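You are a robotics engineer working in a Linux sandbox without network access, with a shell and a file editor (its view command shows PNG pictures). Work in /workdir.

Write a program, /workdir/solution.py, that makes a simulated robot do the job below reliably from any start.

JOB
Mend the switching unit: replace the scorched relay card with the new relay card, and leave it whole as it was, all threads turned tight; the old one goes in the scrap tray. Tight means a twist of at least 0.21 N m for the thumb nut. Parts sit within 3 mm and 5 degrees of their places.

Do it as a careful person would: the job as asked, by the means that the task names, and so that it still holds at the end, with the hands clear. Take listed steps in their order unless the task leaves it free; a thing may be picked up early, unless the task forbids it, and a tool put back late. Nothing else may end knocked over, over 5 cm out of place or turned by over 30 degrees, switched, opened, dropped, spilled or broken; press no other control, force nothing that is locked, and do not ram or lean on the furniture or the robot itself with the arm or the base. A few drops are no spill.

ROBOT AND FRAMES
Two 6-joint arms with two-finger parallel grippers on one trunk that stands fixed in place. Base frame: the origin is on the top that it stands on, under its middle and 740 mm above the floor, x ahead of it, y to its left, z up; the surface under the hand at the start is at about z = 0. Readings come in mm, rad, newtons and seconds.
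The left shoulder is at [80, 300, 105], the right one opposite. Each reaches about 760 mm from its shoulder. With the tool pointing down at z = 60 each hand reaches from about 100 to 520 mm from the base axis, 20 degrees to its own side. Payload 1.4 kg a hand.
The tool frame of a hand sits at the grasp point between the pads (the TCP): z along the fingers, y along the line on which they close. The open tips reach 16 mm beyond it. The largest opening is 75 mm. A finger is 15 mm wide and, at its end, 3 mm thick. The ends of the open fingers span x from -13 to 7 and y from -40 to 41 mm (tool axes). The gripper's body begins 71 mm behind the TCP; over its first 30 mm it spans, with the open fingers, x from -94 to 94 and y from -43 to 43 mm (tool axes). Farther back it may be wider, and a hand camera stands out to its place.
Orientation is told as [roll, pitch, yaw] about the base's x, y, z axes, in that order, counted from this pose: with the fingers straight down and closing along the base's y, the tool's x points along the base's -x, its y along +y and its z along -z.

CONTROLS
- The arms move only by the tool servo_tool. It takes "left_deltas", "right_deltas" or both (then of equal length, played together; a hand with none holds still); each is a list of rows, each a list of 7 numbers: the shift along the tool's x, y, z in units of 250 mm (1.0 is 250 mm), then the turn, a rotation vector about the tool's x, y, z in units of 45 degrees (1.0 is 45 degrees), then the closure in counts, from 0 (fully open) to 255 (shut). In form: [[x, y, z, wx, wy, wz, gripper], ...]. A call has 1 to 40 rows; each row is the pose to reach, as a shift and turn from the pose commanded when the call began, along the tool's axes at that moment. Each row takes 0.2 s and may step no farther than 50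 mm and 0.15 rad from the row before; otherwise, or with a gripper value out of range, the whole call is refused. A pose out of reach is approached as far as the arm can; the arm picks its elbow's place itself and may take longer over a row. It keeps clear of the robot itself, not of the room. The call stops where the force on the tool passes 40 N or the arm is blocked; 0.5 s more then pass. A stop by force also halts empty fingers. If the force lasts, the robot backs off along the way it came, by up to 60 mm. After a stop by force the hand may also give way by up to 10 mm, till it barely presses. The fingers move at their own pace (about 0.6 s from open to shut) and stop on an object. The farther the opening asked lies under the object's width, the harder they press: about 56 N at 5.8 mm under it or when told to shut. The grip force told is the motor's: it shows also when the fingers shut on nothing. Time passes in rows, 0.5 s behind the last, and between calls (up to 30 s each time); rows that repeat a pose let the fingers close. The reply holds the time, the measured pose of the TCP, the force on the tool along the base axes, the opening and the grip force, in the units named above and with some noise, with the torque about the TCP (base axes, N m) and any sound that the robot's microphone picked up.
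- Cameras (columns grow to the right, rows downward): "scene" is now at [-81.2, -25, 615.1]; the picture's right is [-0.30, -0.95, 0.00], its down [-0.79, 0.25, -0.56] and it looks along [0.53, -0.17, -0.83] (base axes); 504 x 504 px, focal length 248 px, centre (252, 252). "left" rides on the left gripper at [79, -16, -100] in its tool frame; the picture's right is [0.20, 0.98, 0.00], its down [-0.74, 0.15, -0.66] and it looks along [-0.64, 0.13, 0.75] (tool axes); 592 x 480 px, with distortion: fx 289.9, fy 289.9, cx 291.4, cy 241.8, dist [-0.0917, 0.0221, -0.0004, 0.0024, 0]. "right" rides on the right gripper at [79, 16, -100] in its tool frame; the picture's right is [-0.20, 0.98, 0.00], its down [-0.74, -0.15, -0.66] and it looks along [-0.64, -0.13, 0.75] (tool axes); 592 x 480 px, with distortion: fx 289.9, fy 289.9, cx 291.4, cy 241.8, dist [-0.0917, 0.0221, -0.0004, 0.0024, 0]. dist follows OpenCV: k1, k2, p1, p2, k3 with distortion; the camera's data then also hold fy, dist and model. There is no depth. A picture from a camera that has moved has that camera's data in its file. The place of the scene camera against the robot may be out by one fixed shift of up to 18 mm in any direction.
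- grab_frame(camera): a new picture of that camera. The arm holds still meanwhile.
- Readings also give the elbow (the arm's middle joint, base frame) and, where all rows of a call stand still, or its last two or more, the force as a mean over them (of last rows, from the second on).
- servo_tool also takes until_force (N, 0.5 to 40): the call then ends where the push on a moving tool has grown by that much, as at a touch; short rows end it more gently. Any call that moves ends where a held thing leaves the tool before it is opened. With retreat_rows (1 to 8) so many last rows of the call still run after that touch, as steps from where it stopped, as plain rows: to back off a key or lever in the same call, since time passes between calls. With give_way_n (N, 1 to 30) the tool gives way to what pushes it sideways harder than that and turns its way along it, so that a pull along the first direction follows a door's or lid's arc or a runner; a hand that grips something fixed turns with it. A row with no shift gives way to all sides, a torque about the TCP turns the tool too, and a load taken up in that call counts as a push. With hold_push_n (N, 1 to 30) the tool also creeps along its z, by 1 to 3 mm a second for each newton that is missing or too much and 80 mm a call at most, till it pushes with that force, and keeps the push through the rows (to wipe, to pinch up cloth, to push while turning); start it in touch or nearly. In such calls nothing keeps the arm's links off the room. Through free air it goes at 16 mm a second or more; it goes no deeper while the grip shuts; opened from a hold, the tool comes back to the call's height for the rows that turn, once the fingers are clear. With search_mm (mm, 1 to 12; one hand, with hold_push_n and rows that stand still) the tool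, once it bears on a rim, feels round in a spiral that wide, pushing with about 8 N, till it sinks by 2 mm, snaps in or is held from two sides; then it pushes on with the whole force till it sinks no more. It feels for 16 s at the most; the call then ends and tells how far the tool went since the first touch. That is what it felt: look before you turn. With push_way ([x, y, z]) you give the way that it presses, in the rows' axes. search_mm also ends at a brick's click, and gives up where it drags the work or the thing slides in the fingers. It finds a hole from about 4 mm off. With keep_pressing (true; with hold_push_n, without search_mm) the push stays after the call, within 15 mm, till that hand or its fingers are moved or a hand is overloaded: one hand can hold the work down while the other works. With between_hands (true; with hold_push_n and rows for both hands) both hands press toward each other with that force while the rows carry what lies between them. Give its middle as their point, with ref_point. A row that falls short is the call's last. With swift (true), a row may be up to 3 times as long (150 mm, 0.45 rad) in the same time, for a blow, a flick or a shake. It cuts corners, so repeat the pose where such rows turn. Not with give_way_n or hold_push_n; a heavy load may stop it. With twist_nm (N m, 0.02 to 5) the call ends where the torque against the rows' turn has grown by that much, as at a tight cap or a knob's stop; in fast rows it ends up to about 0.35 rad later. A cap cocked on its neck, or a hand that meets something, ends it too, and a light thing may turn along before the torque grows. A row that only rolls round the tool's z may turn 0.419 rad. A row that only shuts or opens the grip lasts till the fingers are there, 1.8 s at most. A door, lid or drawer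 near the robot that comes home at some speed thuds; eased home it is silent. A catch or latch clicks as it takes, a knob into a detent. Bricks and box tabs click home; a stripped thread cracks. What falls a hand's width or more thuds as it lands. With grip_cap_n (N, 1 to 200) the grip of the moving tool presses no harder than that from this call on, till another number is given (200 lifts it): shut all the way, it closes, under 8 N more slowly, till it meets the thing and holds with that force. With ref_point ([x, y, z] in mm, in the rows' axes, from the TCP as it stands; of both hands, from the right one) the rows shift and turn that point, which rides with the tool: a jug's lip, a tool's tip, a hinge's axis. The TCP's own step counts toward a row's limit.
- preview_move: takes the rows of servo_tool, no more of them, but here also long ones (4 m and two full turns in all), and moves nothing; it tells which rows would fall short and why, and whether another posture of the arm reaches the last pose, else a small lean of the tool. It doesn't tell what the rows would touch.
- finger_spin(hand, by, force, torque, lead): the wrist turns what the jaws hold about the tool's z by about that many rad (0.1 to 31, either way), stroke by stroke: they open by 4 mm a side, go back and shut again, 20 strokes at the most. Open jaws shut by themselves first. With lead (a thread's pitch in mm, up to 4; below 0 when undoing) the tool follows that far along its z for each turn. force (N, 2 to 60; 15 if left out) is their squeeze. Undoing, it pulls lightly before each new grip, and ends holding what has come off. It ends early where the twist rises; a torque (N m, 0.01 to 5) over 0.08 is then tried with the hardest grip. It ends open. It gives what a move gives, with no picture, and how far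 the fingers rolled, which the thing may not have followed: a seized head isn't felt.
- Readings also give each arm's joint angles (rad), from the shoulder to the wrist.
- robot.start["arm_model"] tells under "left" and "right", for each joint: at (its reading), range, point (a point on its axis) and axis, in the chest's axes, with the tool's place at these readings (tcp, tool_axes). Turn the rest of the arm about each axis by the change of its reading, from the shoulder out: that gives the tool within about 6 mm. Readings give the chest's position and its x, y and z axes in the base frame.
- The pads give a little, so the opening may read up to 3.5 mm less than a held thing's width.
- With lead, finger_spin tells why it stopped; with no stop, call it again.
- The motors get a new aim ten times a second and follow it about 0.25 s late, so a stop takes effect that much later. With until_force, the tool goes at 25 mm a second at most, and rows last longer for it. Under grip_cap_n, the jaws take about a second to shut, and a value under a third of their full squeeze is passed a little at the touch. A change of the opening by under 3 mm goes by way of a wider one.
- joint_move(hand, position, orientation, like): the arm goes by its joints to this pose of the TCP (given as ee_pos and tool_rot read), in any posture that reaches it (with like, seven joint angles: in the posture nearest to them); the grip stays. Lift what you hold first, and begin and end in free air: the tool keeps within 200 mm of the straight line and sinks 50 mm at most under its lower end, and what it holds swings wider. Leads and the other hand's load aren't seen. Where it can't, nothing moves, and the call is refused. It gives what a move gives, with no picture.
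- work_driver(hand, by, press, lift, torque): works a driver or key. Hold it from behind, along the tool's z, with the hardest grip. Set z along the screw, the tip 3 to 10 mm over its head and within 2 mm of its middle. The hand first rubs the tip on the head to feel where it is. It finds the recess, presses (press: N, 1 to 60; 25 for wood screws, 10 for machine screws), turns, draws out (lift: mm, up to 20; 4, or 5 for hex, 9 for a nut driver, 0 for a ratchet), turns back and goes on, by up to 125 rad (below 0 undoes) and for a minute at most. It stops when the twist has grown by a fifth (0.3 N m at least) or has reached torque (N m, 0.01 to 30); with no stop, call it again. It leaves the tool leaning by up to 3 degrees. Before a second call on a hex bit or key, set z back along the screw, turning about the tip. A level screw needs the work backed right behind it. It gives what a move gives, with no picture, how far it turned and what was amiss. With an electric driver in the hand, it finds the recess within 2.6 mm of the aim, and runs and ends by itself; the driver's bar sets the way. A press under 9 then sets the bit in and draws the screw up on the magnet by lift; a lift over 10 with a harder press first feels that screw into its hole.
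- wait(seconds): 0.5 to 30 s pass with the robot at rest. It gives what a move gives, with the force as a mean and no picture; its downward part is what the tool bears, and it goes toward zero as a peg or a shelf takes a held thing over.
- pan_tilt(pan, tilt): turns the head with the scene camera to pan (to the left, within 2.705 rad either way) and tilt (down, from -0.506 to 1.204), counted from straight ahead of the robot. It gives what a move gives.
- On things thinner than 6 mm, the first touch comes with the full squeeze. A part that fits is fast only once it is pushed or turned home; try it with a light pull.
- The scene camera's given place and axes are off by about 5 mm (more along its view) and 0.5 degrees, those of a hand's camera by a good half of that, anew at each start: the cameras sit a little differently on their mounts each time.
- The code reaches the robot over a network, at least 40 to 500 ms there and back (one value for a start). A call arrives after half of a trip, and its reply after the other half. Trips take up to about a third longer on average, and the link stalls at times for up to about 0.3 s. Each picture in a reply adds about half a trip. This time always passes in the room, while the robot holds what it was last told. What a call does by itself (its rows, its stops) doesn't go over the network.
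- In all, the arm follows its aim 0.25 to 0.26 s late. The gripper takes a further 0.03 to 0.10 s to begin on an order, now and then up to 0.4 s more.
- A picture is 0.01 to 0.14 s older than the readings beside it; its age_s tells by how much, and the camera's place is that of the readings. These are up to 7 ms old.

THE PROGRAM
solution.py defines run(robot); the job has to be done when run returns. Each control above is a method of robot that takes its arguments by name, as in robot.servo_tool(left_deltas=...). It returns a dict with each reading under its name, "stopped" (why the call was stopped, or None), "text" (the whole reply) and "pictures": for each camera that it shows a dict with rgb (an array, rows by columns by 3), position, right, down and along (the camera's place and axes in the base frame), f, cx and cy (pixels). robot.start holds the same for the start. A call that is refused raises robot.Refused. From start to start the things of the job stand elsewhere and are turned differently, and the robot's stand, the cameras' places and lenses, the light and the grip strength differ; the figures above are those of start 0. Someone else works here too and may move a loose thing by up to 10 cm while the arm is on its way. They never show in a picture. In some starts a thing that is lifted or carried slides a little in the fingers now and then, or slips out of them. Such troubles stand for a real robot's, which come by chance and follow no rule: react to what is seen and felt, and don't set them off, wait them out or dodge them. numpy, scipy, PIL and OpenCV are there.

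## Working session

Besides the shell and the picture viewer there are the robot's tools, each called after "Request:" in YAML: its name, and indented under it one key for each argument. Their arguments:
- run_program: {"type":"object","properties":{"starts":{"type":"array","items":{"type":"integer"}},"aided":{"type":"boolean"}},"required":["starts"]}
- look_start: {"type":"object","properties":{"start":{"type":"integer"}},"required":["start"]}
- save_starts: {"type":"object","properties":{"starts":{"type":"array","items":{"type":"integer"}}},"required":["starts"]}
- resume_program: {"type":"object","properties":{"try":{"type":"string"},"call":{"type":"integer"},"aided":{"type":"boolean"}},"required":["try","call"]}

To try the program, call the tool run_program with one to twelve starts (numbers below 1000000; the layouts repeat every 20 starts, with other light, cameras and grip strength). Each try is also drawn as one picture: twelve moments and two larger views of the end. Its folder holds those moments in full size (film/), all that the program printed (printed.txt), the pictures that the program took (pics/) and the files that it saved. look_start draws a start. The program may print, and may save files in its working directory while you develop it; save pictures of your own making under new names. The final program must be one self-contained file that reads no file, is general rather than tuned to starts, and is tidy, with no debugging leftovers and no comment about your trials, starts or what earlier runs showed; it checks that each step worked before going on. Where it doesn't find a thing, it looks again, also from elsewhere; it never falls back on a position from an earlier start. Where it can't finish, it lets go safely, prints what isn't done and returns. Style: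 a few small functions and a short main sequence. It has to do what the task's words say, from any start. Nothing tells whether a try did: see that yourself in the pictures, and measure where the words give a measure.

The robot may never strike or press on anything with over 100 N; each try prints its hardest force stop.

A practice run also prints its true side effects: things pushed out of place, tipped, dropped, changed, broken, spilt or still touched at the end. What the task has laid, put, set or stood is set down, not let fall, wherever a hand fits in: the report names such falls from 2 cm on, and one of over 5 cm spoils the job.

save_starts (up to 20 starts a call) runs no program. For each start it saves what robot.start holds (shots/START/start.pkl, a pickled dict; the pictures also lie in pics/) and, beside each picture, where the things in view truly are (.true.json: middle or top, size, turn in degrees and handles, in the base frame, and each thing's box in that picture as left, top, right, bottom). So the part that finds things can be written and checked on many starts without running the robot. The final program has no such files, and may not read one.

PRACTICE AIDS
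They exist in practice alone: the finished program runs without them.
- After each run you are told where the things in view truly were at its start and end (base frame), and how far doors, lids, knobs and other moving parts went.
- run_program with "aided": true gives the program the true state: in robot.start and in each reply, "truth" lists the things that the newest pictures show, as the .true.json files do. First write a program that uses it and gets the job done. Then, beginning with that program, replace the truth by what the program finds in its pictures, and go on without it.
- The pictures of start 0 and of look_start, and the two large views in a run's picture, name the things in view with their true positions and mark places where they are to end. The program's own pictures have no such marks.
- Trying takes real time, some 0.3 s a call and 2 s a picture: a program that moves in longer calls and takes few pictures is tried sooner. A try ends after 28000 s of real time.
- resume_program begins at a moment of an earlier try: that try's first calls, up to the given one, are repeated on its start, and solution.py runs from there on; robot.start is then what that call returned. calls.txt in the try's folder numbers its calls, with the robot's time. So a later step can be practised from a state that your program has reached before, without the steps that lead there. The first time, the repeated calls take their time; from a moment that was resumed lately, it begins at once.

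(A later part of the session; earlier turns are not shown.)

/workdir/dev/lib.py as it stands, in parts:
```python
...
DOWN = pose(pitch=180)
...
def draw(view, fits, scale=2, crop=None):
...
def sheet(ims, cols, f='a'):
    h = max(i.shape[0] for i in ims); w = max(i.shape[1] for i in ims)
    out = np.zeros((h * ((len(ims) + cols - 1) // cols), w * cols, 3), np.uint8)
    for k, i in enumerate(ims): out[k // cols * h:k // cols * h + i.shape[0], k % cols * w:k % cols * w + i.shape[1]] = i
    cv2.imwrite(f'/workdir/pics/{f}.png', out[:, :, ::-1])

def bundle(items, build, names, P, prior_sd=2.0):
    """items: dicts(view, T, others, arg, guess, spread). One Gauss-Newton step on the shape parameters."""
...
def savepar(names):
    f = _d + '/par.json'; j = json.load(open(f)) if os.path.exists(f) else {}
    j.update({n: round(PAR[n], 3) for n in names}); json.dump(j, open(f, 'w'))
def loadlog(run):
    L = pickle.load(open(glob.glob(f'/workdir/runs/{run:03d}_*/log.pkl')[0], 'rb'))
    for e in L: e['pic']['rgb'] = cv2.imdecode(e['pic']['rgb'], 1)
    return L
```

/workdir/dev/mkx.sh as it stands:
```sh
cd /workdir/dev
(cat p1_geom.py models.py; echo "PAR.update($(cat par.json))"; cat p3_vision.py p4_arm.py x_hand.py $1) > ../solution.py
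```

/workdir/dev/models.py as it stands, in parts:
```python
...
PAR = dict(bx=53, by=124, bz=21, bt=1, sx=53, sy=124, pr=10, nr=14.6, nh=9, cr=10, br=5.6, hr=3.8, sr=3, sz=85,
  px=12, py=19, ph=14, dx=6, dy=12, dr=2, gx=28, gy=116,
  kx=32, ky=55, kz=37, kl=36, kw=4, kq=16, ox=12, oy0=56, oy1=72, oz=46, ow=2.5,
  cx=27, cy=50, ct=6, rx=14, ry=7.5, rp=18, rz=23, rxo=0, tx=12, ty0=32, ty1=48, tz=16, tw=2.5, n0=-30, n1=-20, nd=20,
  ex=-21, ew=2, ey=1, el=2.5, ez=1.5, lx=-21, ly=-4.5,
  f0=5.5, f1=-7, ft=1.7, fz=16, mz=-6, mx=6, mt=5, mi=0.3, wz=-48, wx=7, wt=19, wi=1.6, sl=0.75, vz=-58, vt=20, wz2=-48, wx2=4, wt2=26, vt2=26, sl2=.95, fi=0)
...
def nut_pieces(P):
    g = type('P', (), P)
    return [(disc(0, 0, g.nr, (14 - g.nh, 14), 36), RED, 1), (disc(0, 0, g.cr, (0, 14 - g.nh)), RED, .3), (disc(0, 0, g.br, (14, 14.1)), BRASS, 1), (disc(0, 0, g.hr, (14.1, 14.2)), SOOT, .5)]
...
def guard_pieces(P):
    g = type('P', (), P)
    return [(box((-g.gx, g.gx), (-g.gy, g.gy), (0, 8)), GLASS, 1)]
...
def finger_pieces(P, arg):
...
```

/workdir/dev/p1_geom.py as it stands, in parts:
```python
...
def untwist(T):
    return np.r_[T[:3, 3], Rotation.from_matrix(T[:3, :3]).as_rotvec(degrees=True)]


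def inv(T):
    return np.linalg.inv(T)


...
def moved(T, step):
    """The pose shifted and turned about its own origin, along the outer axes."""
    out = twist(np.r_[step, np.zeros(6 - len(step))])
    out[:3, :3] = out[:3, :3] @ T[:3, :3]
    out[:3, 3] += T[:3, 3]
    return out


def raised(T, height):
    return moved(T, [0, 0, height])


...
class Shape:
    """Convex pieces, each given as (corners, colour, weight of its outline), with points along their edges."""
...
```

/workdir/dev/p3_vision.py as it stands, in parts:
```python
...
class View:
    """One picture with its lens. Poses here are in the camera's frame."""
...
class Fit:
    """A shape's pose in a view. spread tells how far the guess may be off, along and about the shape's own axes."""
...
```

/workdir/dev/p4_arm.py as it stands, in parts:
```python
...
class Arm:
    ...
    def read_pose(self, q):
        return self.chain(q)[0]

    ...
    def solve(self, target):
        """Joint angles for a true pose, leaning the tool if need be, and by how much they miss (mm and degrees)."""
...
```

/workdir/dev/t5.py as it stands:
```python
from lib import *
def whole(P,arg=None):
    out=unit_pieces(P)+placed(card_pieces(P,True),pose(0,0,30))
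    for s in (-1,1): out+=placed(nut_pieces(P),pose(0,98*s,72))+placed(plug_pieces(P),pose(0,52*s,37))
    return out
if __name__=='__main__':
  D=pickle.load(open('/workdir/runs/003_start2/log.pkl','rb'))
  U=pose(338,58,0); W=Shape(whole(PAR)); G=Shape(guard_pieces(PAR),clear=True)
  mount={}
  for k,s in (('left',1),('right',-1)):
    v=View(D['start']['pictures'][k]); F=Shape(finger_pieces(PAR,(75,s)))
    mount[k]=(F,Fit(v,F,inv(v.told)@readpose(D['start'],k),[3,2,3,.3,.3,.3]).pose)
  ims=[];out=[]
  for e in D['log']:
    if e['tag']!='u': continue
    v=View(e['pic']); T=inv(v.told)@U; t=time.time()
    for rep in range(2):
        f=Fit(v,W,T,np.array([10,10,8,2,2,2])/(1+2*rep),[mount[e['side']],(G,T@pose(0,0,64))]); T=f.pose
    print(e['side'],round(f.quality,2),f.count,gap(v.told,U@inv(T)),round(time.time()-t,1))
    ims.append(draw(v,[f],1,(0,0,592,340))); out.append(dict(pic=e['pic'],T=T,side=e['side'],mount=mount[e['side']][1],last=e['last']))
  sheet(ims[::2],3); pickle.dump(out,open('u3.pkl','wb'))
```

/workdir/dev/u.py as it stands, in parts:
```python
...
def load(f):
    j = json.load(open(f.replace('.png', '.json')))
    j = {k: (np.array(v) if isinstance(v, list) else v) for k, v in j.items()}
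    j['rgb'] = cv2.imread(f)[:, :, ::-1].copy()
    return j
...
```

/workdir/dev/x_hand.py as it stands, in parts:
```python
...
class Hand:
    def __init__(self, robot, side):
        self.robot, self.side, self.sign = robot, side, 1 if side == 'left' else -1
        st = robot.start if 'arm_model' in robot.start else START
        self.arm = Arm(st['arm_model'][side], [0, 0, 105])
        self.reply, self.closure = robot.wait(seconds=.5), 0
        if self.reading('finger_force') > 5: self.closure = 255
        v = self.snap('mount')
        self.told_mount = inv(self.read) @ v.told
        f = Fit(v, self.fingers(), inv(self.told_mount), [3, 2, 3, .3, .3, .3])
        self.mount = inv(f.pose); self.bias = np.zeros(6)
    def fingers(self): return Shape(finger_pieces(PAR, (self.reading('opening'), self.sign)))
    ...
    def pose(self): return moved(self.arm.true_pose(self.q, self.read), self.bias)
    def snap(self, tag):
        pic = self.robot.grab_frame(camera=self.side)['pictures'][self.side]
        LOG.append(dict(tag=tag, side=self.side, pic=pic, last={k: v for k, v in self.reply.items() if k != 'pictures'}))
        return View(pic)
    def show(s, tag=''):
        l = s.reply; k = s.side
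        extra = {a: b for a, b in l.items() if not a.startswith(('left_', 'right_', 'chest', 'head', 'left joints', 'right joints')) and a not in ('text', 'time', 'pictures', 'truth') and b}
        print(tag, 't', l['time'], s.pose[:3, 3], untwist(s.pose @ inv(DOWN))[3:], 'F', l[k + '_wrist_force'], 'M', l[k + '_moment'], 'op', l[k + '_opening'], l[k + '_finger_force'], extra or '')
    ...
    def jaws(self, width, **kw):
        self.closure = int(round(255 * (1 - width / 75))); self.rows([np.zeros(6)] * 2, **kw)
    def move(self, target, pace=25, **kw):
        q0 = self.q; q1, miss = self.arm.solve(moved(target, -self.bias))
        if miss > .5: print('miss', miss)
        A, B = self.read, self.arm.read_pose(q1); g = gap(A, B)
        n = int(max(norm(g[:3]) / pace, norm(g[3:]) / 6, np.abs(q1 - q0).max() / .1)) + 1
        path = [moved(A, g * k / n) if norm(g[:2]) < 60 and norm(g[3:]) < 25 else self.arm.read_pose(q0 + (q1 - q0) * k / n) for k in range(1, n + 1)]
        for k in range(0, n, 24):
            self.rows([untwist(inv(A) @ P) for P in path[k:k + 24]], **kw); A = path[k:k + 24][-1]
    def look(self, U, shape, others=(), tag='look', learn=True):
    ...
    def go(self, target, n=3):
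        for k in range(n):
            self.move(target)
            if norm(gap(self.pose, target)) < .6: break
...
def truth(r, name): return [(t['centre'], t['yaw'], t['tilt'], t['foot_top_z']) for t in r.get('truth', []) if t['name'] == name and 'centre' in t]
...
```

```bash
cd /workdir; head -32 runs/005*/printed.txt | cut -c1-200; grep -A2 pull.t runs/005*/printed.txt | grep -v innov | cut -c1-170
```

```text
  look q 0.74 innov [ 2.54  8.85 -1.59  3.86  0.91 -4.75] seen [341.11 105.61 132.48] [  1.35  -7.72 -24.98]
  look q 0.79 innov [-0.12 -0.01 -0.04  0.07  0.09 -0.02] seen [341.12 105.61 132.49] [  1.34  -7.72 -24.97]
  look q 0.88 innov [ 0.85 -1.71 -0.35  0.64  0.04 -0.13] seen [337.62 155.15 114.75] [ 0.73 -0.87 49.49]
  look q 0.75 innov [ 0.83 -0.81  0.26 -0.3   0.04  0.12] seen [339.77 155.67 116.43] [ -0.63  -0.55 -29.16]
  look q 0.69 innov [-0.87  1.29 -0.65  0.25  0.16 -0.07] seen [337.92 157.81 113.27] [  -0.36    0.92 -110.25]
  open q 0.72 innov [ 0.51 -0.04 -0.03  0.24 -0.02 -0.1 ] seen [338.67 155.42  90.94] [   0.15    0.04 -110.23]
   nut 0.94 [ 0.45 98.1  72.25  2.24 -0.58  0.  ] [([338.0, 156.0, 79.0], -90.0, 0, [71.0, 86.0])]
shut t 25.9 [338.15 155.02  91.71] [  -0.16   -0.21 -109.99] F [0.4, -0.4, -0.4] M [-0.03, 0.29, 0.0] op 27.0 56.0 
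turn a t 26.9 [338.37 155.08  91.39] [ -0.08  -0.51 -94.52] F [-5.4, 3.4, 0.3] M [0.25, -0.14, -0.07] op 27.0 56.2 
turn b t 31.2 [339.48 155.14  92.71] [ 0.09 -0.46 49.68] F [0.4, 1.0, -0.4] M [-0.11, -0.22, -0.12] op 27.1 56.3 
  held q 0.69 innov [ 0.   -0.37  0.46  0.13 -0.35 -0.08] seen [337.83 156.24  92.71] [-0.11 -0.64 50.  ]
   nut 0.91 [-0.31 97.94 73.03 -0.69 -0.11  0.  ] [([338.0, 156.0, 80.0], 71.0, 0, [72.0, 87.0])]
pull t 33.0 [337.41 157.18  92.98] [-0.11 -0.51 50.13] F [-1.4, -1.7, -0.8] M [0.09, 0.07, -0.03] op 27.1 56.5 
  pulled q 0.69 innov [ 0.51 -1.01  0.21  0.11 -0.48 -0.15] seen [337.86 156.24  92.68] [-0.07 -0.62 49.99]
   nut 0.91 [-0.26 97.91 73.03 -0.77 -0.17  0.  ] [([338.0, 156.0, 80.0], 71.0, 0, [72.0, 87.0])]
opened t 35.8 [337.53 156.47  92.92] [-0.52 -0.47 50.35] F [1.5, -0.1, -0.4] M [-0.02, -0.02, -0.01] op 46.0 0.1 
  open q 0.72 innov [-0.33 -0.46 -0.06  0.15  0.14 -0.17] seen [338.51 157.15  91.15] [  -0.38    0.35 -110.13]
   nut 0.96 [ 0.52 98.29 73.06  2.36 -0.56  0.  ] [([338.0, 156.0, 80.0], 71.0, 0, [72.0, 87.0])]
shut t 47.7 [338.17 155.11  91.24] [   0.1     0.11 -110.19] F [0.8, -0.7, 0.6] M [0.1, 0.24, 0.01] op 28.6 55.8 
turn a t 48.7 [338.15 155.05  91.36] [  0.38  -0.08 -95.18] F [6.0, -2.1, 0.9] M [0.05, 0.75, -0.14] op 28.6 56.2 
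turn b t 53.0 [339.84 156.09  92.08] [ 0.62 -0.96 49.97] F [2.7, -1.7, -0.2] M [0.34, 0.25, -0.09] op 28.6 55.4 
  held q 0.83 innov [-0.61 -0.65  0.85  0.17 -0.43 -0.12] seen [337.52 155.94  92.44] [ 0.54 -1.39 49.86]
   nut 0.9 [-0.43 98.17 73.61 -0.39  0.05 -0.  ] [([338.0, 156.0, 80.0], -129.0, 0, [73.0, 88.0])]
pull t 54.8 [337.12 156.25  92.7 ] [ 0.61 -1.26 49.75] F [0.1, -1.3, -3.3] M [0.13, 0.06, -0.03] op 28.6 56.2 
  pulled q 0.82 innov [-0.02 -0.95  0.53  0.11 -0.56 -0.08] seen [337.51 155.94  92.47] [ 0.53 -1.39 49.88]
   nut 0.91 [-0.45 98.14 73.66 -0.43 -0.01 -0.  ] [([338.0, 156.0, 80.0], -129.0, 0, [73.0, 88.0])]
opened t 57.6 [337.71 155.24  92.11] [ 0.44 -1.46 49.89] F [1.5, -1.1, 0.2] M [0.04, -0.03, 0.03] op 45.8 0.0 
  open q 0.70 innov [ 0.64 -0.65  0.05  0.12 -0.08 -0.12] seen [340.24 156.69  92.1 ] [  -0.56    0.34 -110.26]
   nut 0.93 [ 0.65 97.81 73.1   2.04 -1.46 -0.  ] [([338.0, 156.0, 80.0], -129.0, 0, [73.0, 88.0])]
shut t 69.4 [338.69 155.57  92.02] [   0.05   -0.36 -110.02] F [1.3, -0.5, -0.4] M [-0.26, -0.07, 0.01] op 27.1 56.2 
turn a t 70.4 [338.41 155.89  91.93] [  0.7   -0.32 -94.62] F [-0.1, 0.4, -0.3] M [0.02, 0.27, -0.07] op 27.1 56.1 
turn b t 74.7 [338.18 153.99  92.97] [ 0.21 -0.62 49.36] F [1.3, -1.6, 0.0] M [0.03, 0.07, -0.06] op 26.9 55.9 
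pull t 33.0 [337.41 157.18  92.98] [-0.11 -0.51 50.13] F [-1.4, -1.7, -0.8] M [0.09, 0.07, -0.03] op 27.1 56.5 
   nut 0.91 [-0.26 97.91 73.03 -0.77 -0.17  0.  ] [([338.0, 156.0, 80.0], 71.0, 0, [72.0, 87.0])]
--
pull t 54.8 [337.12 156.25  92.7 ] [ 0.61 -1.26 49.75] F [0.1, -1.3, -3.3] M [0.13, 0.06, -0.03] op 28.6 56.2 
   nut 0.91 [-0.45 98.14 73.66 -0.43 -0.01 -0.  ] [([338.0, 156.0, 80.0], -129.0, 0, [73.0, 88.0])]
--
pull t 76.5 [336.11 155.09  93.47] [ 0.04 -0.77 49.46] F [0.8, -1.0, -3.9] M [0.33, 0.1, -0.03] op 26.9 55.9 
   nut 0.93 [-0.4  97.93 74.39 -0.68 -0.2   0.  ] [([338.0, 156.0, 81.0], 27.0, 0, [73.0, 88.0])]
--
pull t 98.3 [337.04 155.73  93.01] [ 0.07 -1.13 50.15] F [0.2, -2.2, -4.6] M [0.08, 0.11, -0.05] op 28.6 56.2 
   nut 0.9 [-0.32 98.5  74.45 -0.   -0.02 -0.  ] [([338.0, 156.0, 81.0], -173.0, 0, [74.0, 89.0])]
--
pull t 120.1 [336.15 155.63  93.62] [-0.   -1.09 49.89] F [-0.8, -2.6, -2.4] M [0.26, 0.16, -0.03] op 26.8 56.3 
   nut 0.92 [-0.57 97.95 75.65 -0.43  0.06  0.  ] [([338.0, 156.0, 82.0], -16.0, 0, [74.0, 89.0])]
--
pull t 141.1 [335.71 155.44  94.44] [ 0.   -0.77 49.96] F [-0.7, -0.7, -1.6] M [0.12, -0.08, 0.01] op 28.7 56.2 
   nut 0.91 [-0.26 98.14 75.81 -0.43 -0.21 -0.  ] [([338.0, 156.0, 82.0], 142.0, 0, [75.0, 90.0])]
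--
pull t 163.0 [336.05 155.48  95.2 ] [-0.03 -0.95 49.62] F [-0.2, -2.4, -5.0] M [0.11, 0.03, 0.0] op 27.1 56.2 
   nut 0.92 [-0.44 98.17 76.37 -0.45 -0.03  0.  ] [([338.0, 156.0, 83.0], -62.0, 0, [75.0, 90.0])]
--
pull t 184.9 [336.19 155.23  96.51] [ 0.11 -0.69 49.4 ] F [-1.7, -0.9, -0.6] M [0.09, -0.12, -0.02] op 28.6 56.4 
   nut 0.95 [-0.39 98.24 76.8  -0.32  0.08 -0.  ] [([338.0, 156.0, 83.0], 97.0, 0, [76.0, 91.0])]
--
pull t 206.9 [336.48 156.25  97.18] [ 0.55 -1.38 49.63] F [-1.3, -2.6, -4.1] M [0.37, 0.1, -0.02] op 27.1 55.3 
   nut 0.92 [-0.3  98.01 77.46 -0.6   0.    0.  ] [([338.0, 156.0, 84.0], -107.0, 0, [76.0, 91.0])]
--
pull t 228.8 [335.23 155.35  96.61] [ 0.41 -0.73 49.88] F [-5.3, 0.6, -5.2] M [0.04, -0.03, 0.03] op 28.8 56.5 
   nut 0.92 [-0.1  98.54 77.35  0.05  0.2  -0.  ] [([338.0, 156.0, 84.0], 53.0, 0, [77.0, 92.0])]
--
pull t 251.1 [337.21 155.49  95.08] [ 1.47  0.99 49.86] F [0.8, -1.2, -3.8] M [0.14, 0.13, -0.03] op 27.2 53.9 
   nut 0.85 [ 0.94 98.61 76.28 -0.47  0.56  0.  ] [([338.0, 156.0, 85.0], -151.0, 0, [78.0, 93.0])]
--
pull t 272.8 [338.59 156.45  95.9 ] [ 1.06  0.33 49.75] F [0.3, -0.4, 0.5] M [0.07, 0.03, -0.05] op 29.0 56.1 
   nut 0.9 [ 0.85 98.48 77.04 -0.26  0.87 -0.  ] [([338.0, 156.0, 86.0], 9.0, 0, [78.0, 93.0])]
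```

```bash
cd /workdir/dev; cat > t9.py <<'EOF'
from lib import *
from t5 import whole
O=pickle.load(open('u3.pkl','rb'))
G=Shape(guard_pieces(PAR),clear=True)
F={k:Shape(finger_pieces(PAR,(75,s))) for k,s in (('left',1),('right',-1))}
items=[dict(view=View(o['pic']),T=o['T'],others=[(F[o['side']],o['mount']),(G,o['T']@pose(0,0,64))],spread=[9,9,9,3,3,3]) for o in O]
names='bx by bz bt pr nr nh cr br hr px py ph dx dy dr kx ky kz kl kw kq ox oy0 oy1 oz cx cy ct rx ry rp rz rxo tx ty0 ty1 tz'.split()
for it in range(12):
    for i in items: i['scale']=2 if it<5 else 1
    r=bundle(items,whole,names,PAR); PAR.update(sx=PAR['bx']+1,sy=PAR['by']+1)
print(r[:2],{n:round(PAR[n],2) for n in names})
savepar(names+['sx','sy'])
L=loadlog(5); e=[e for e in L if e['tag']=='held'][-1]
W=Shape(whole(PAR)); v=View(e['pic'])
f=Fit(v,W,e['T'],[2,2,2,1,1,1],[(Shape(finger_pieces(PAR,(29,1))),inv(e['mount'])),(G,e['T']@pose(0,0,64))])
e2=[e for e in L if e['tag']=='open'][-1]
sheet([draw(v,[f],3,(150,0,450,300)),draw(View(e2['pic']),[],3,(150,80,450,380))],2)
st=pickle.load(open('/workdir/shots/2/start.pkl','rb')); open('start_model.py','w').write('START='+repr(dict(arm_model=st['arm_model']))+'\n')
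EOF
python3 t9.py; sed -i 's/p4_arm.py x_hand/p4_arm.py start_model.py x_hand/' mkx.sh; tail -3 ../runs/005*/calls.txt
cat > e3.py <<'EOF'
def follow(H, poses, closures=None, **kw):
    P = [H.arm.read_pose(H.arm.solve(moved(T, -H.bias))[0]) for T in poses]
    rows = [[*(s[:3] / 250), *(s[3:] / 45), H.closure] for s in [untwist(inv(P[0]) @ p) for p in P[1:]]]
    H.reply = H.robot.servo_tool(**{H.side + '_deltas': rows}, **kw)
def main(robot):
    print(robot.start.keys())
    import os; print(os.getcwd(), os.path.exists('/workdir/dev/par.json'))
    L = Hand(robot, 'left'); U = pose(338, 58, 0)
    W1 = whole(PAR, nuts=(-1,)); G = [(Shape(guard_pieces(PAR), clear=True), pose(0, 0, 64))]; N = Shape(nut_pieces(PAR))
    def at(z, yaw): return U @ pose(0, 98, z, yaw) @ DOWN
    def nut(tag, z):
        v = L.look(U, W1, G + [(N, pose(0, 98, z))], tag=tag, learn=L.closure < 200)
        f = Fit(v, N, inv(v.place) @ U @ pose(0, 98, z), [2, 2, 4, 2, 2, .01], [(L.fingers(), inv(L.mount)), (W1, inv(v.place) @ U), (G[0][0], inv(v.place) @ U @ G[0][1])])
        P = inv(U) @ v.place @ f.pose
        print('   nut', round(f.quality, 2), untwist(P), truth(L.reply, 'thumb nut')[:1]); return P[2, 3]
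    z = 78.5
    nut('a', z)
    for yaw in (80, -30, -140): L.go(at(120, yaw), 1); z = nut('a', z)
    for k in range(12):
        L.go(at(z + 19, -140), 2)
        L.closure = 255; L.rows([np.zeros(6)]); L.show('shut')
        follow(L, [at(z + 19 + 2.5 * i / 11, -140 + 20 * i) for i in range(12)], swift=True); L.show('turn'); z += .76
        L.rows([[0, 0, -5, 0, 0, 0]] * 2); L.show('pull'); print(truth(L.reply, 'thumb nut')[:1])
        if L.pose[2, 3] > z + 19 + 3: break
        L.rows([[0, 0, 6.5, 0, 0, 0]] * 2)
        L.jaws(46)
        if k % 2: z = nut('open', z)
        follow(L, [at(z + 19, 80 - 20 * i) for i in range(12)], swift=True); L.show('back')
    z = nut('off', z + 4)
    L.go(at(125, 80)); nut('up', 106)
    L.go(at(125, 0)); nut('up', 106)
    L.go(at(125, -90)); nut('up', 106)
    L.go(pose(220, 200, 125, -40) @ DOWN, 1); L.go(pose(220, 200, 30, -40) @ DOWN); L.snap('table')
    L.move(pose(220, 200, 5, -40) @ DOWN, pace=2, until_force=5); L.show('down'); L.jaws(50); L.snap('table'); L.go(pose(220, 200, 70, -40) @ DOWN, 1); L.snap('table')
EOF
bash mkx.sh e3.py
```

```text
(np.float64(0.7923195493731238), 24) {'bx': 52.39, 'by': 122.27, 'bz': 23.78, 'bt': 3.48, 'pr': 9.95, 'nr': 14.29, 'nh': 9.89, 'cr': 11.19, 'br': 5.95, 'hr': 4.24, 'px': 11.46, 'py': 18.42, 'ph': 18.69, 'dx': 6.03, 'dy': 11.98, 'dr': 2.27, 'kx': 32.53, 'ky': 55.32, 'kz': 34.53, 'kl': 36.22, 'kw': 3.72, 'kq': 14.95, 'ox': 12.32, 'oy0': 57.26, 'oy1': 70.86, 'oz': 43.47, 'cx': 26.55, 'cy': 49.61, 'ct': 8.25, 'rx': 13.89, 'ry': 7.1, 'rp': 19.11, 'rz': 22.52, 'rxo': 1.83, 'tx': 12.52, 'ty0': 33.1, 'ty1': 46.66, 'tz': 13.44}
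210 292.6 s servo_tool
211 293.5 s servo_tool
212 293.7 s grab_frame
```

View /workdir/pics/a.png

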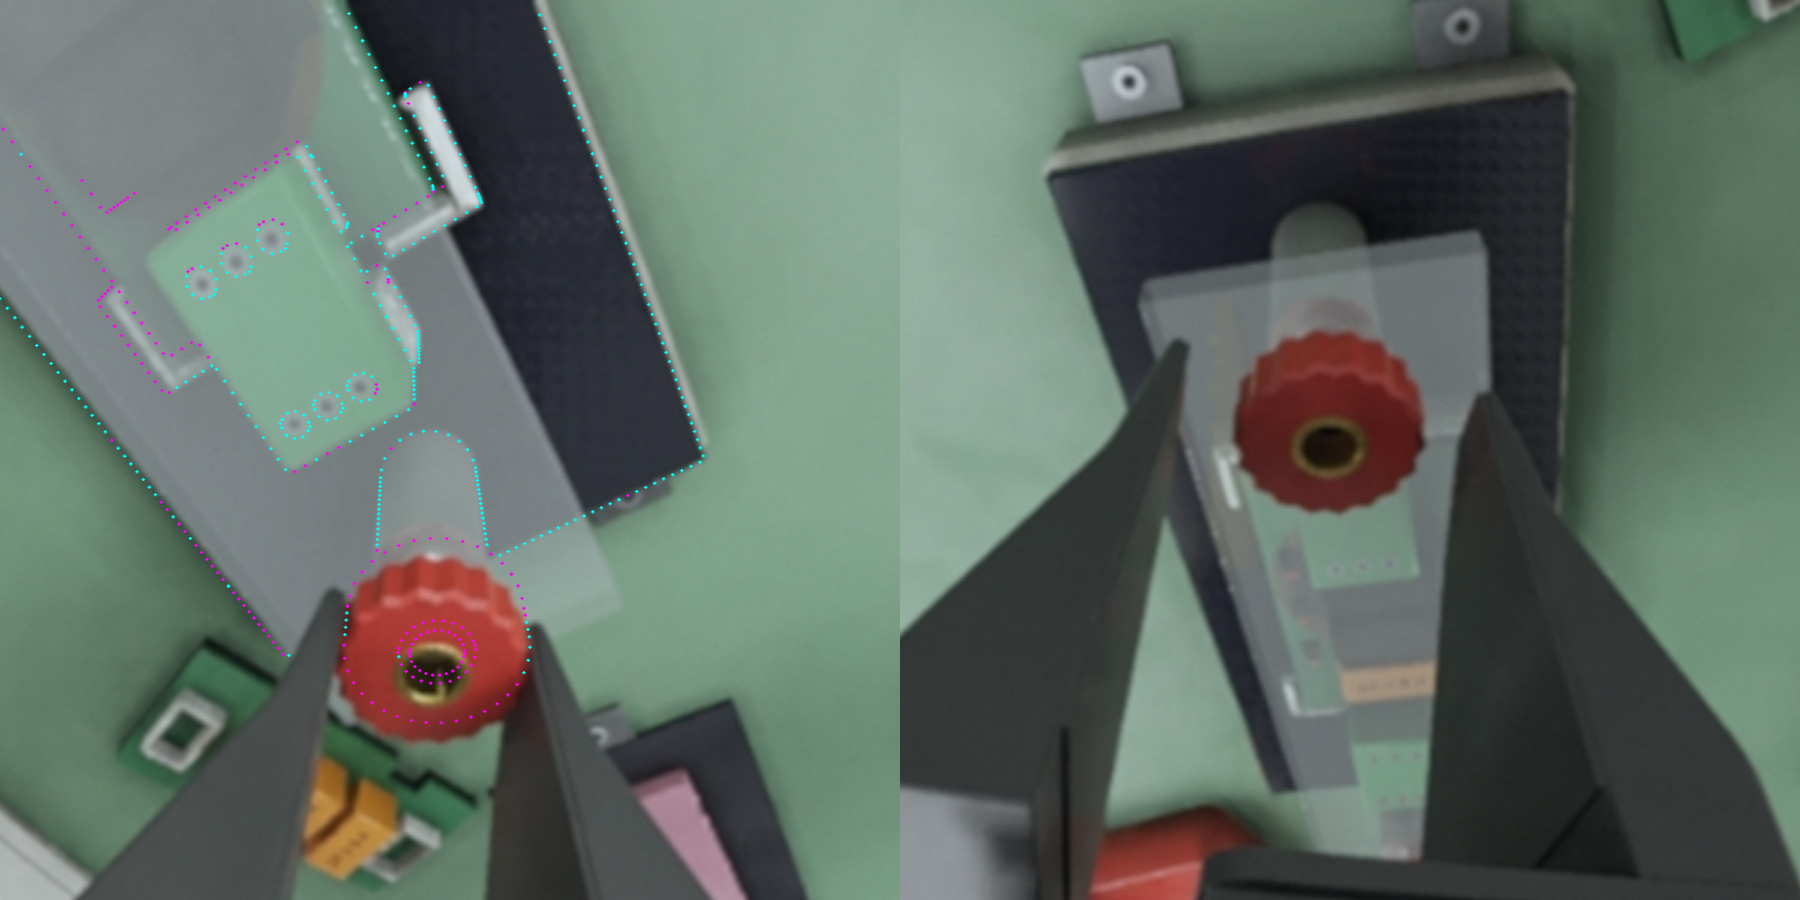

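Request:
resume_program:
  try: "005_start2"
  call: 211
  aided: true

```text
start 2: the program ran to its end; ended at 354 s after 43 calls; force stops 0; side effects: none; picture: runs/006_start2/film.png
truly, at the start (base frame, mm): relay card middle [426.0, 234.0, 11.0], turned 112.0 degrees; clear guard middle [338.0, 58.0, 68.0], turned -90.0 degrees; link plug middle [338.0, 110.0, 50.0], turned -90.0 degrees; thumb nut middle [338.0, 156.0, 79.0], turned -90.0 degrees; link plug middle [338.0, 6.0, 50.0], turned -90.0 degrees; thumb nut middle [338.0, -40.0, 79.0], turned -90.0 degrees; scorched relay card middle [338.0, 58.0, 41.0], turned -90.0 degrees; scrap tray top [223.0, -201.0, 4.0], turned -72.0 degrees; scrap tray middle [223.0, -201.0, 15.0], turned -72.0 degrees; leaflet middle [618.0, 71.0, 133.0], turned -89.0 degrees
truly, at the end (base frame, mm): relay card middle [426.0, 234.0, 11.0], turned 112.0 degrees; clear guard middle [338.0, 58.0, 68.0], turned -90.0 degrees; link plug middle [338.0, 110.0, 50.0], turned -90.0 degrees; thumb nut middle [220.0, 199.0, 8.0], turned -6.0 degrees; link plug middle [338.0, 6.0, 50.0], turned -90.0 degrees; thumb nut middle [338.0, -40.0, 79.0], turned -90.0 degrees; scorched relay card middle [338.0, 58.0, 41.0], turned -90.0 degrees; scrap tray top [223.0, -201.0, 4.0], turned -72.0 degrees; scrap tray middle [223.0, -201.0, 15.0], turned -72.0 degrees; leaflet middle [618.0, 71.0, 133.0], turned -89.0 degrees
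 -29.28]
   nut 1.0 [-0.28 98.01 78.64  0.38  0.8  -0.  ] [([338.0, 156.0, 86.0], 35.0, 0, [78.0, 93.0])]
  a q 0.77 innov [-1.21  3.18 -1.94  0.23  0.07  0.32] seen [337.01 156.57 115.89] [  -0.15    0.62 -139.82]
   nut 0.98 [-0.14 97.85 77.91  0.92 -1.29  0.  ] [([338.0, 156.0, 86.0], 35.0, 0, [78.0, 93.0])]
shut t 312.9 [337.03 155.92  97.11] [  -0.19   -0.11 -140.21] F [0.2, 0.9, 0.9] M [0.04, 0.12, 0.0] op 28.5 55.3 
turn t 315.9 [339.51 156.64  99.76] [-0.22 -0.11 79.31] F [5.6, -2.0, 3.1] M [0.28, 0.2, -0.12] op 28.5 55.8 
pull t 316.9 [338.42 156.    99.91] [ 0.1   0.   79.41] F [-1.5, 0.8, -1.6] M [-0.12, -0.05, -0.07] op 28.5 55.6 
[([338.0, 156.0, 86.0], -105.0, 0, [79.0, 94.0])]
back t 322.4 [338.33 155.15  98.59] [  -0.31   -0.33 -139.91] F [3.9, -5.4, 1.9] M [0.11, 0.01, 0.07] op 45.6 0.1 
shut t 324.3 [336.96 156.03  97.33] [  -0.15    0.23 -140.1 ] F [1.3, -1.2, -0.2] M [0.05, 0.08, 0.0] op 28.5 56.2 
turn t 327.2 [338.83 157.02  99.81] [ 0.44 -0.64 79.45] F [-3.9, 1.7, -3.5] M [-0.07, -0.12, -0.03] op 28.5 55.9 
pull t 328.2 [338.35 156.77 103.46] [ 0.48 -0.58 79.44] F [0.5, 0.7, -0.9] M [0.07, -0.06, -0.01] op 28.5 56.3 
[([337.0, 156.0, 91.0], 114.0, 1, [83.0, 99.0])]
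  off q 0.77 innov [ 0.86  0.96 -0.27  0.16 -0.15  0.08] seen [337.35 156.98 103.13] [ 0.41 -0.75 79.19]
   nut 0.85 [-0.93 99.02 82.69 -0.38 -0.28 -0.  ] [([337.0, 156.0, 91.0], 114.0, 1, [83.0, 99.0])]
  up q 0.77 innov [-0.17  0.46 -0.07 -0.01  0.01 -0.07] seen [337.06 155.78 126.31] [ 0.    0.09 80.15]
   nut 0.84 [ -1.37  97.76 105.85  -0.28   0.21  -0.  ] [([337.0, 155.0, 114.0], 115.0, 0, [107.0, 122.0])]
  up q 0.79 innov [ 0.67  0.24  0.14 -0.04 -0.24 -0.  ] seen [339.87 156.1  124.91] [ 0.05 -0.03 -0.24]
   nut 0.92 [  0.85  98.35 105.6    0.97   0.52  -0.  ] [([339.0, 156.0, 113.0], 35.0, 0, [106.0, 121.0])]
  up q 0.59 innov [0.37 0.41 0.22 0.17 0.13 0.14] seen [338.12 155.56 125.09] [  0.04   0.42 -89.83]
   nut 0.55 [  0.42  98.78 105.97   1.48  -1.24   0.  ] [([338.0, 157.0, 114.0], -55.0, 0, [106.0, 121.0])]
down t 351.2 [220.72 199.82  19.81] [ -0.06   0.05 -39.83] F [-1.0, -0.4, 0.2] M [-0.05, -0.01, 0.01] op 28.1 56.2 {'stopped': "stopped in row 8 (left hand): the force on the tool changed by as much as was asked; the commanded pose now lies on the row's line, as far along as the tool got", 'stopped in row 8 (left hand)': "the force on the tool changed by as much as was asked; the commanded pose now lies on the row's line, as far along as the tool got"}
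```

```bash
cd /workdir; ls runs; head -22 runs/006*/printed.txt | cut -c1-600;  grep '^\[(' runs/006*/printed.txt
```

```text
002_start3
003_start2
004_start2
005_start2
006_start2
dict_keys(['stopped', 'text', 'time', 'left_ee_pos', 'left_tool_rot', 'left_wrist_force', 'left_moment', 'left_opening', 'left_finger_force', 'left_joint angles', 'left_elbow', 'right_ee_pos', 'right_tool_rot', 'right_wrist_force', 'right_moment', 'right_opening', 'right_finger_force', 'right_joint angles', 'right_elbow', "left joints allow a turn about the tool's z of", 'chest position', 'chest axes', 'head pan, tilt', 'truth', 'pictures', 'arm_model'])
/workdir/runs/006_start2 True
  a q 0.77 innov [ 0.26  6.35 -1.73  2.53  1.48 -5.31] seen [339.46 156.55 123.27] [-0.33  0.33 -0.23]
   nut 1.0 [-0.48 98.05 78.88 -0.12  0.78  0.  ] [([338.0, 156.0, 86.0], 35.0, 0, [78.0, 93.0])]
  a q 0.78 innov [ 0.09  0.57 -0.79  0.67  0.01 -0.02] seen [337.15 153.99 119.59] [ 0.51 -0.12 79.66]
   nut 1.0 [-0.04 97.79 78.81 -1.   -0.41  0.  ] [([338.0, 156.0, 86.0], 35.0, 0, [78.0, 93.0])]
  a q 0.78 innov [0.82 0.49 0.1  0.05 0.1  0.27] seen [340.77 160.04 120.51] [  0.29  -0.44 -29.28]
   nut 1.0 [-0.28 98.01 78.64  0.38  0.8  -0.  ] [([338.0, 156.0, 86.0], 35.0, 0, [78.0, 93.0])]
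  a q 0.77 innov [-1.21  3.18 -1.94  0.23  0.07  0.32] seen [337.01 156.57 115.89] [  -0.15    0.62 -139.82]
   nut 0.98 [-0.14 97.85 77.91  0.92 -1.29  0.  ] [([338.0, 156.0, 86.0], 35.0, 0, [78.0, 93.0])]
shut t 312.9 [337.03 155.92  97.11] [  -0.19   -0.11 -140.21] F [0.2, 0.9, 0.9] M [0.04, 0.12, 0.0] op 28.5 55.3 
turn t 315.9 [339.51 156.64  99.76] [-0.22 -0.11 79.31] F [5.6, -2.0, 3.1] M [0.28, 0.2, -0.12] op 28.5 55.8 
pull t 316.9 [338.42 156.    99.91] [ 0.1   0.   79.41] F [-1.5, 0.8, -1.6] M [-0.12, -0.05, -0.07] op 28.5 55.6 
[([338.0, 156.0, 86.0], -105.0, 0, [79.0, 94.0])]
back t 322.4 [338.33 155.15  98.59] [  -0.31   -0.33 -139.91] F [3.9, -5.4, 1.9] M [0.11, 0.01, 0.07] op 45.6 0.1 
shut t 324.3 [336.96 156.03  97.33] [  -0.15    0.23 -140.1 ] F [1.3, -1.2, -0.2] M [0.05, 0.08, 0.0] op 28.5 56.2 
turn t 327.2 [338.83 157.02  99.81] [ 0.44 -0.64 79.45] F [-3.9, 1.7, -3.5] M [-0.07, -0.12, -0.03] op 28.5 55.9 
pull t 328.2 [338.35 156.77 103.46] [ 0.48 -0.58 79.44] F [0.5, 0.7, -0.9] M [0.07, -0.06, -0.01] op 28.5 56.3 
[([337.0, 156.0, 91.0], 114.0, 1, [83.0, 99.0])]
  off q 0.77 innov [ 0.86  0.96 -0.27  0.16 -0.15  0.08] seen [337.35 156.98 103.13] [ 0.41 -0.75 79.19]
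   nut 0.85 [-0.93 99.02 82.69 -0.38 -0.28 -0.  ] [([337.0, 156.0, 91.0], 114.0, 1, [83.0, 99.0])]
  up q 0.77 innov [-0.17  0.46 -0.07 -0.01  0.01 -0.07] seen [337.06 155.78 126.31] [ 0.    0.09 80.15]
[([338.0, 156.0, 86.0], -105.0, 0, [79.0, 94.0])]
[([337.0, 156.0, 91.0], 114.0, 1, [83.0, 99.0])]
```

```bash
cd /workdir/dev; tail -2 ../runs/006*/calls.txt; cat > e4.py <<'EOF'
def follow(H, poses, closures=None, **kw):
    P = [H.arm.read_pose(H.arm.solve(moved(T, -H.bias))[0]) for T in poses]
    rows = [[*(s[:3] / 250), *(s[3:] / 45), H.closure] for s in [untwist(inv(P[0]) @ p) for p in P[1:]]]
    H.reply = H.robot.servo_tool(**{H.side + '_deltas': rows}, **kw)
def main(robot):
    L = Hand(robot, 'left'); U = pose(338, 58, 0); L.go(pose(260, 260, 140, -30) @ DOWN, 1); R = Hand(robot, 'right')
    W0 = whole(PAR, nuts=()); GS = Shape(guard_pieces(PAR), clear=True); G = [(GS, pose(0, 0, 64))]; N = Shape(nut_pieces(PAR))
    def at(z, yaw): return U @ pose(0, -98, z, yaw) @ DOWN
    z = 72; Wn = whole(PAR, nuts=(-1,))
    R.move(U @ pose(0, -80, 130, 20, -10) @ DOWN); R.look(U, Wn, G)
    for yaw in (150, 40, -70): R.go(at(112, yaw), 1); R.look(U, Wn, G)
    R.jaws(46)
    for k in range(13):
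        R.go(at(z + 19, -70), 2)
        R.closure = 255; R.rows([np.zeros(6)])
        follow(R, [at(z + 19 + (.76 if k < 9 else 7) * i / 11, -70 + 20 * i) for i in range(12)], swift=True); R.show('turn'); z += .76
        print(truth(R.reply, 'thumb nut')[-1:])
        if R.pose[2, 3] > z + 19 + 3.5: break
        R.closure = 99; R.rows([np.zeros(6)])
        follow(R, [at(z + 19 + (6 if k >= 9 and i == 0 else 0), 150 - 20 * i) for i in range(12)], swift=True)
    R.go(at(120, 150)); R.look(U, W0, G, 'nutup')
    R.go(pose(380, -250, 120, 20) @ DOWN, 1); R.go(pose(380, -250, 30, 20) @ DOWN)
    R.move(pose(380, -250, 5, 20) @ DOWN, pace=2, until_force=5); R.jaws(70); R.go(pose(300, -280, 130, 20) @ DOWN, 1)
    L.jaws(72)
    for y, yaw in ((60, 0), (98, -60), (40, -120), (0, -90)): L.go(U @ pose(0, y, 118, yaw) @ DOWN, 1); L.look(U, W0, G, 'guardon')
    T = U @ pose(0, 0, 73, -90) @ DOWN
    L.go(raised(T, 20)); L.look(U, W0, G, 'guardon'); L.go(T); L.jaws(0); L.show('guard'); L.look(U, W0, G, 'guardheld', False)
    L.move(raised(T, 35), pace=4); L.show('lifted'); L.look(U, W0, [(GS, pose(0, 0, 99))], 'guardup', False); print(truth(L.reply, 'clear guard'))
    L.go(pose(160, 30, 110, -90) @ DOWN, 1); L.go(pose(160, 30, 25, -90) @ DOWN); L.snap('guardtable')
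    L.move(pose(160, 30, 0, -90) @ DOWN, pace=2, until_force=5); L.show('down'); L.jaws(72); L.go(pose(160, 30, 40, -90) @ DOWN, 1);  L.go(pose(160, 70, 80, -90) @ DOWN, 1); L.snap('guardtable')
    L.go(pose(180, 30, 70, 0) @ DOWN, 1); L.snap('guardtable'); L.go(pose(220, 60, 120, 0) @ DOWN, 1)
    for y, yaw in ((0, 0), (52, -90)): L.go(U @ pose(0, y, 110, yaw) @ DOWN, 1); L.look(U, W0, [], 'open')
    for s in (1, -1):
        T = U @ pose(0, 52 * s, 64, -90) @ DOWN; Wp = whole(PAR, nuts=(), plugs=(-1,) if s > 0 else ())
        L.jaws(40); L.go(raised(T, 22)); L.look(U, Wp, [], 'preplug'); L.go(T); L.jaws(0); L.show('plug'); L.look(U, Wp, [], 'plugheld', False)
        for k in range(7): L.rows([[0, 0, -5, 0, 0, 0]]); L.show('pull')
        L.go(raised(T, 45)); L.look(U, Wp, [], 'plugup', False); print(truth(L.reply, 'link plug'))
        P = pose(235, 60 + 40 * s, 0, -90) @ DOWN
        L.go(raised(P, 110), 1); L.go(raised(P, 40)); L.snap('plugtable'); L.move(raised(P, 10), pace=2, until_force=5); L.show('down'); L.jaws(50); L.go(raised(P, 60), 1); L.snap('plugtable'); L.go(raised(P, 110), 1)
        L.go(U @ pose(0, -30, 100, -90) @ DOWN, 1)
    T = U @ pose(0, 0, 42, -90) @ DOWN; L.jaws(68)
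    for y, yaw in ((0, 0), (20, -45), (0, -90)): L.go(U @ pose(0, y, 90, yaw) @ DOWN, 1); L.look(U, Wp, [], 'card')
    L.go(raised(T, 18)); L.look(U, Wp, [], 'card'); L.go(T); L.jaws(0); L.show('card'); L.look(U, Wp, [], 'cardheld', False)
    for k in range(5): L.rows([[0, 0, -5, 0, 0, 0]]); L.show('pull')
    We = whole(PAR, (), (), False)
    L.go(raised(T, 60)); L.look(U, We, [], 'cardup', False)
    P = pose(230, 370, 0, 0) @ DOWN
    L.go(pose(230, 100, 110, -90) @ DOWN, 1); L.go(raised(P, 110), 1); L.go(raised(P, 30)); L.move(P, pace=2, until_force=5); L.show('down'); L.jaws(75); L.go(raised(P, 120), 1)
    for x, y, z, yaw, pitch in ((0, 98, 110, 0, 0), (0, 98, 110, 70, 0), (0, 98, 110, -90, 0), (0, 30, 85, -135, 0), (0, 0, 80, -90, 0), (0, -20, 85, -45, 0), (0, 0, 70, 0, 0), (20, 0, 100, 0, 0), (-30, 0, 90, 0, -15), (-50, 20, 85, 0, -30)):
        L.go(U @ pose(x, y, z, yaw, pitch) @ DOWN, 1); L.look(U, We, [], 'empty')
    for y, z, yaw, pitch in ((70, 60, 0, -30), (70, 45, 0, -45)): L.go(pose(225, y, z, yaw, pitch) @ DOWN, 1); L.snap('plugside')
    L.go(pose(225, 70, 120, 0, -20) @ DOWN, 1); L.go(pose(400, 234, 120, 0) @ DOWN, 1)
    for z, yaw, pitch in ((60, 0, 0), (55, 90, 0), (55, -70, 0), (55, -110, 0), (55, -20, -25)): L.go(pose(426, 240, z, yaw, pitch) @ DOWN, 1); L.snap('newcard')
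    L.go(pose(300, 280, 130, 0) @ DOWN, 1)
EOF
bash mkx.sh e4.py
```

```text
253 354.0 s servo_tool
254 354.2 s grab_frame
```

Request:
resume_program:
  try: "006_start2"
  call: 253
  aided: true

```text
start 2: the program ran to its end; ended at 696 s after 250 calls; force stops 0; side effects: none; picture: runs/007_start2/film.png
truly, at the start (base frame, mm): relay card middle [426.0, 234.0, 11.0], turned 112.0 degrees; clear guard middle [338.0, 58.0, 68.0], turned -90.0 degrees; link plug middle [338.0, 110.0, 50.0], turned -90.0 degrees; thumb nut middle [338.0, 156.0, 79.0], turned -90.0 degrees; link plug middle [338.0, 6.0, 50.0], turned -90.0 degrees; thumb nut middle [338.0, -40.0, 79.0], turned -90.0 degrees; scorched relay card middle [338.0, 58.0, 41.0], turned -90.0 degrees; scrap tray top [223.0, -201.0, 4.0], turned -72.0 degrees; scrap tray middle [223.0, -201.0, 15.0], turned -72.0 degrees; leaflet middle [618.0, 71.0, 133.0], turned -89.0 degrees
truly, at the end (base frame, mm): relay card middle [426.0, 234.0, 11.0], turned 112.0 degrees; clear guard middle [160.0, 32.0, 4.0], turned -90.0 degrees; link plug middle [237.0, 100.0, 13.0], turned -90.0 degrees; thumb nut middle [220.0, 199.0, 8.0], turned -6.0 degrees; link plug middle [236.0, 20.0, 13.0], turned -90.0 degrees; thumb nut middle [384.0, -246.0, 8.0], turned 177.0 degrees; scorched relay card middle [228.0, 371.0, 11.0], turned 0.0 degrees; scrap tray top [223.0, -201.0, 4.0], turned -72.0 degrees; scrap tray middle [223.0, -201.0, 15.0], turned -72.0 degrees; leaflet middle [618.0, 71.0, 133.0], turned -89.0 degrees
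een [337.61  57.11  59.07] [ -0.22   0.08 -90.32]
card t 614.3 [337.68  57.93  41.22] [  0.1    0.21 -89.64] F [0.2, 0.3, -0.4] M [-0.01, -0.01, -0.04] op 53.2 55.8 
  cardheld q 0.58 innov [ 0.21 -0.67  0.39  0.17  0.5  -0.13] seen [338.01  57.6   41.17] [ -0.08   0.33 -89.72]
pull t 615.6 [337.83  56.99  42.95] [ -0.02   0.3  -90.01] F [5.1, -5.7, -0.4] M [0.0, 0.16, 0.07] op 53.2 56.6 
pull t 616.5 [337.93  58.08  45.6 ] [ -0.04   0.55 -89.73] F [-0.5, 0.4, -2.1] M [-0.03, -0.02, -0.02] op 53.2 56.1 
pull t 617.4 [337.94  59.24  50.34] [ -0.06   0.74 -89.73] F [-0.7, 0.4, -1.6] M [-0.03, -0.03, 0.04] op 53.2 56.1 
pull t 618.3 [337.36  58.73  54.92] [ -0.04   0.73 -89.79] F [0.5, 0.2, -1.5] M [-0.06, -0.02, -0.01] op 53.2 56.1 
pull t 619.1 [337.76  58.59  59.44] [ -0.04   0.74 -89.73] F [-0.3, 0.4, -1.6] M [-0.07, -0.03, 0.01] op 53.2 56.0 
  cardup q 0.40 innov [-0.45 -0.07  0.03  0.14  0.19 -0.19] seen [337.51  58.55 103.54] [  0.24  -0.39 -90.27]
down t 633.8 [231.46 370.28  15.42] [0.04 0.1  0.13] F [-0.7, 1.3, 0.7] M [0.01, 0.04, 0.03] op 53.2 56.0 {'stopped': "stopped in row 11 (left hand): the force on the tool changed by as much as was asked; the commanded pose now lies on the row's line, as far along as the tool got", 'stopped in row 11 (left hand)': "the force on the tool changed by as much as was asked; the commanded pose now lies on the row's line, as far along as the tool got"}
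  empty q 0.88 innov [-0.25  1.01  0.38 -0.27 -0.09  0.01] seen [335.73 157.96 112.22] [-1.01 -1.09 -0.05]
  empty q 0.70 innov [-0.6  -0.31  1.04 -0.13  0.21 -0.1 ] seen [338.29 150.55 110.  ] [ 0.63  0.34 69.51]
  empty q 0.75 innov [ 0.33  0.06 -0.28  0.01 -0.05  0.22] seen [339.16 160.97 110.81] [  0.66  -0.26 -89.01]
  empty q 0.73 innov [-0.35  0.93  0.03  0.02  0.09  0.13] seen [338.89  87.64  86.78] [  -0.15   -0.26 -135.08]
  empty q 0.68 innov [0.75 0.42 0.79 0.17 0.04 0.08] seen [338.36  58.31  80.79] [  0.06  -0.1  -90.58]
  empty q 0.86 innov [-0.37 -0.89  0.13 -0.04 -0.15 -0.23] seen [334.61  35.38  84.01] [ -0.07  -0.4  -45.54]
  empty q 0.88 innov [-0.74 -0.49 -0.47  0.05  0.16 -0.25] seen [336.87  58.56  67.12] [0.68 0.97 0.11]
  empty q 0.88 innov [-0.22 -0.61  0.04 -0.06  0.01 -0.17] seen [358.22  57.15 102.04] [-0.56 -0.71  0.3 ]
  empty q 0.92 innov [ 0.08  1.18  0.4   0.13  0.21 -0.06] seen [307.86  61.91  88.54] [  0.38 -13.91  -0.13]
  empty q 0.89 innov [-0.04  1.03  0.62  0.15 -0.03 -0.06] seen [288.92  77.58  84.76] [  0.17 -30.12   0.05]
```

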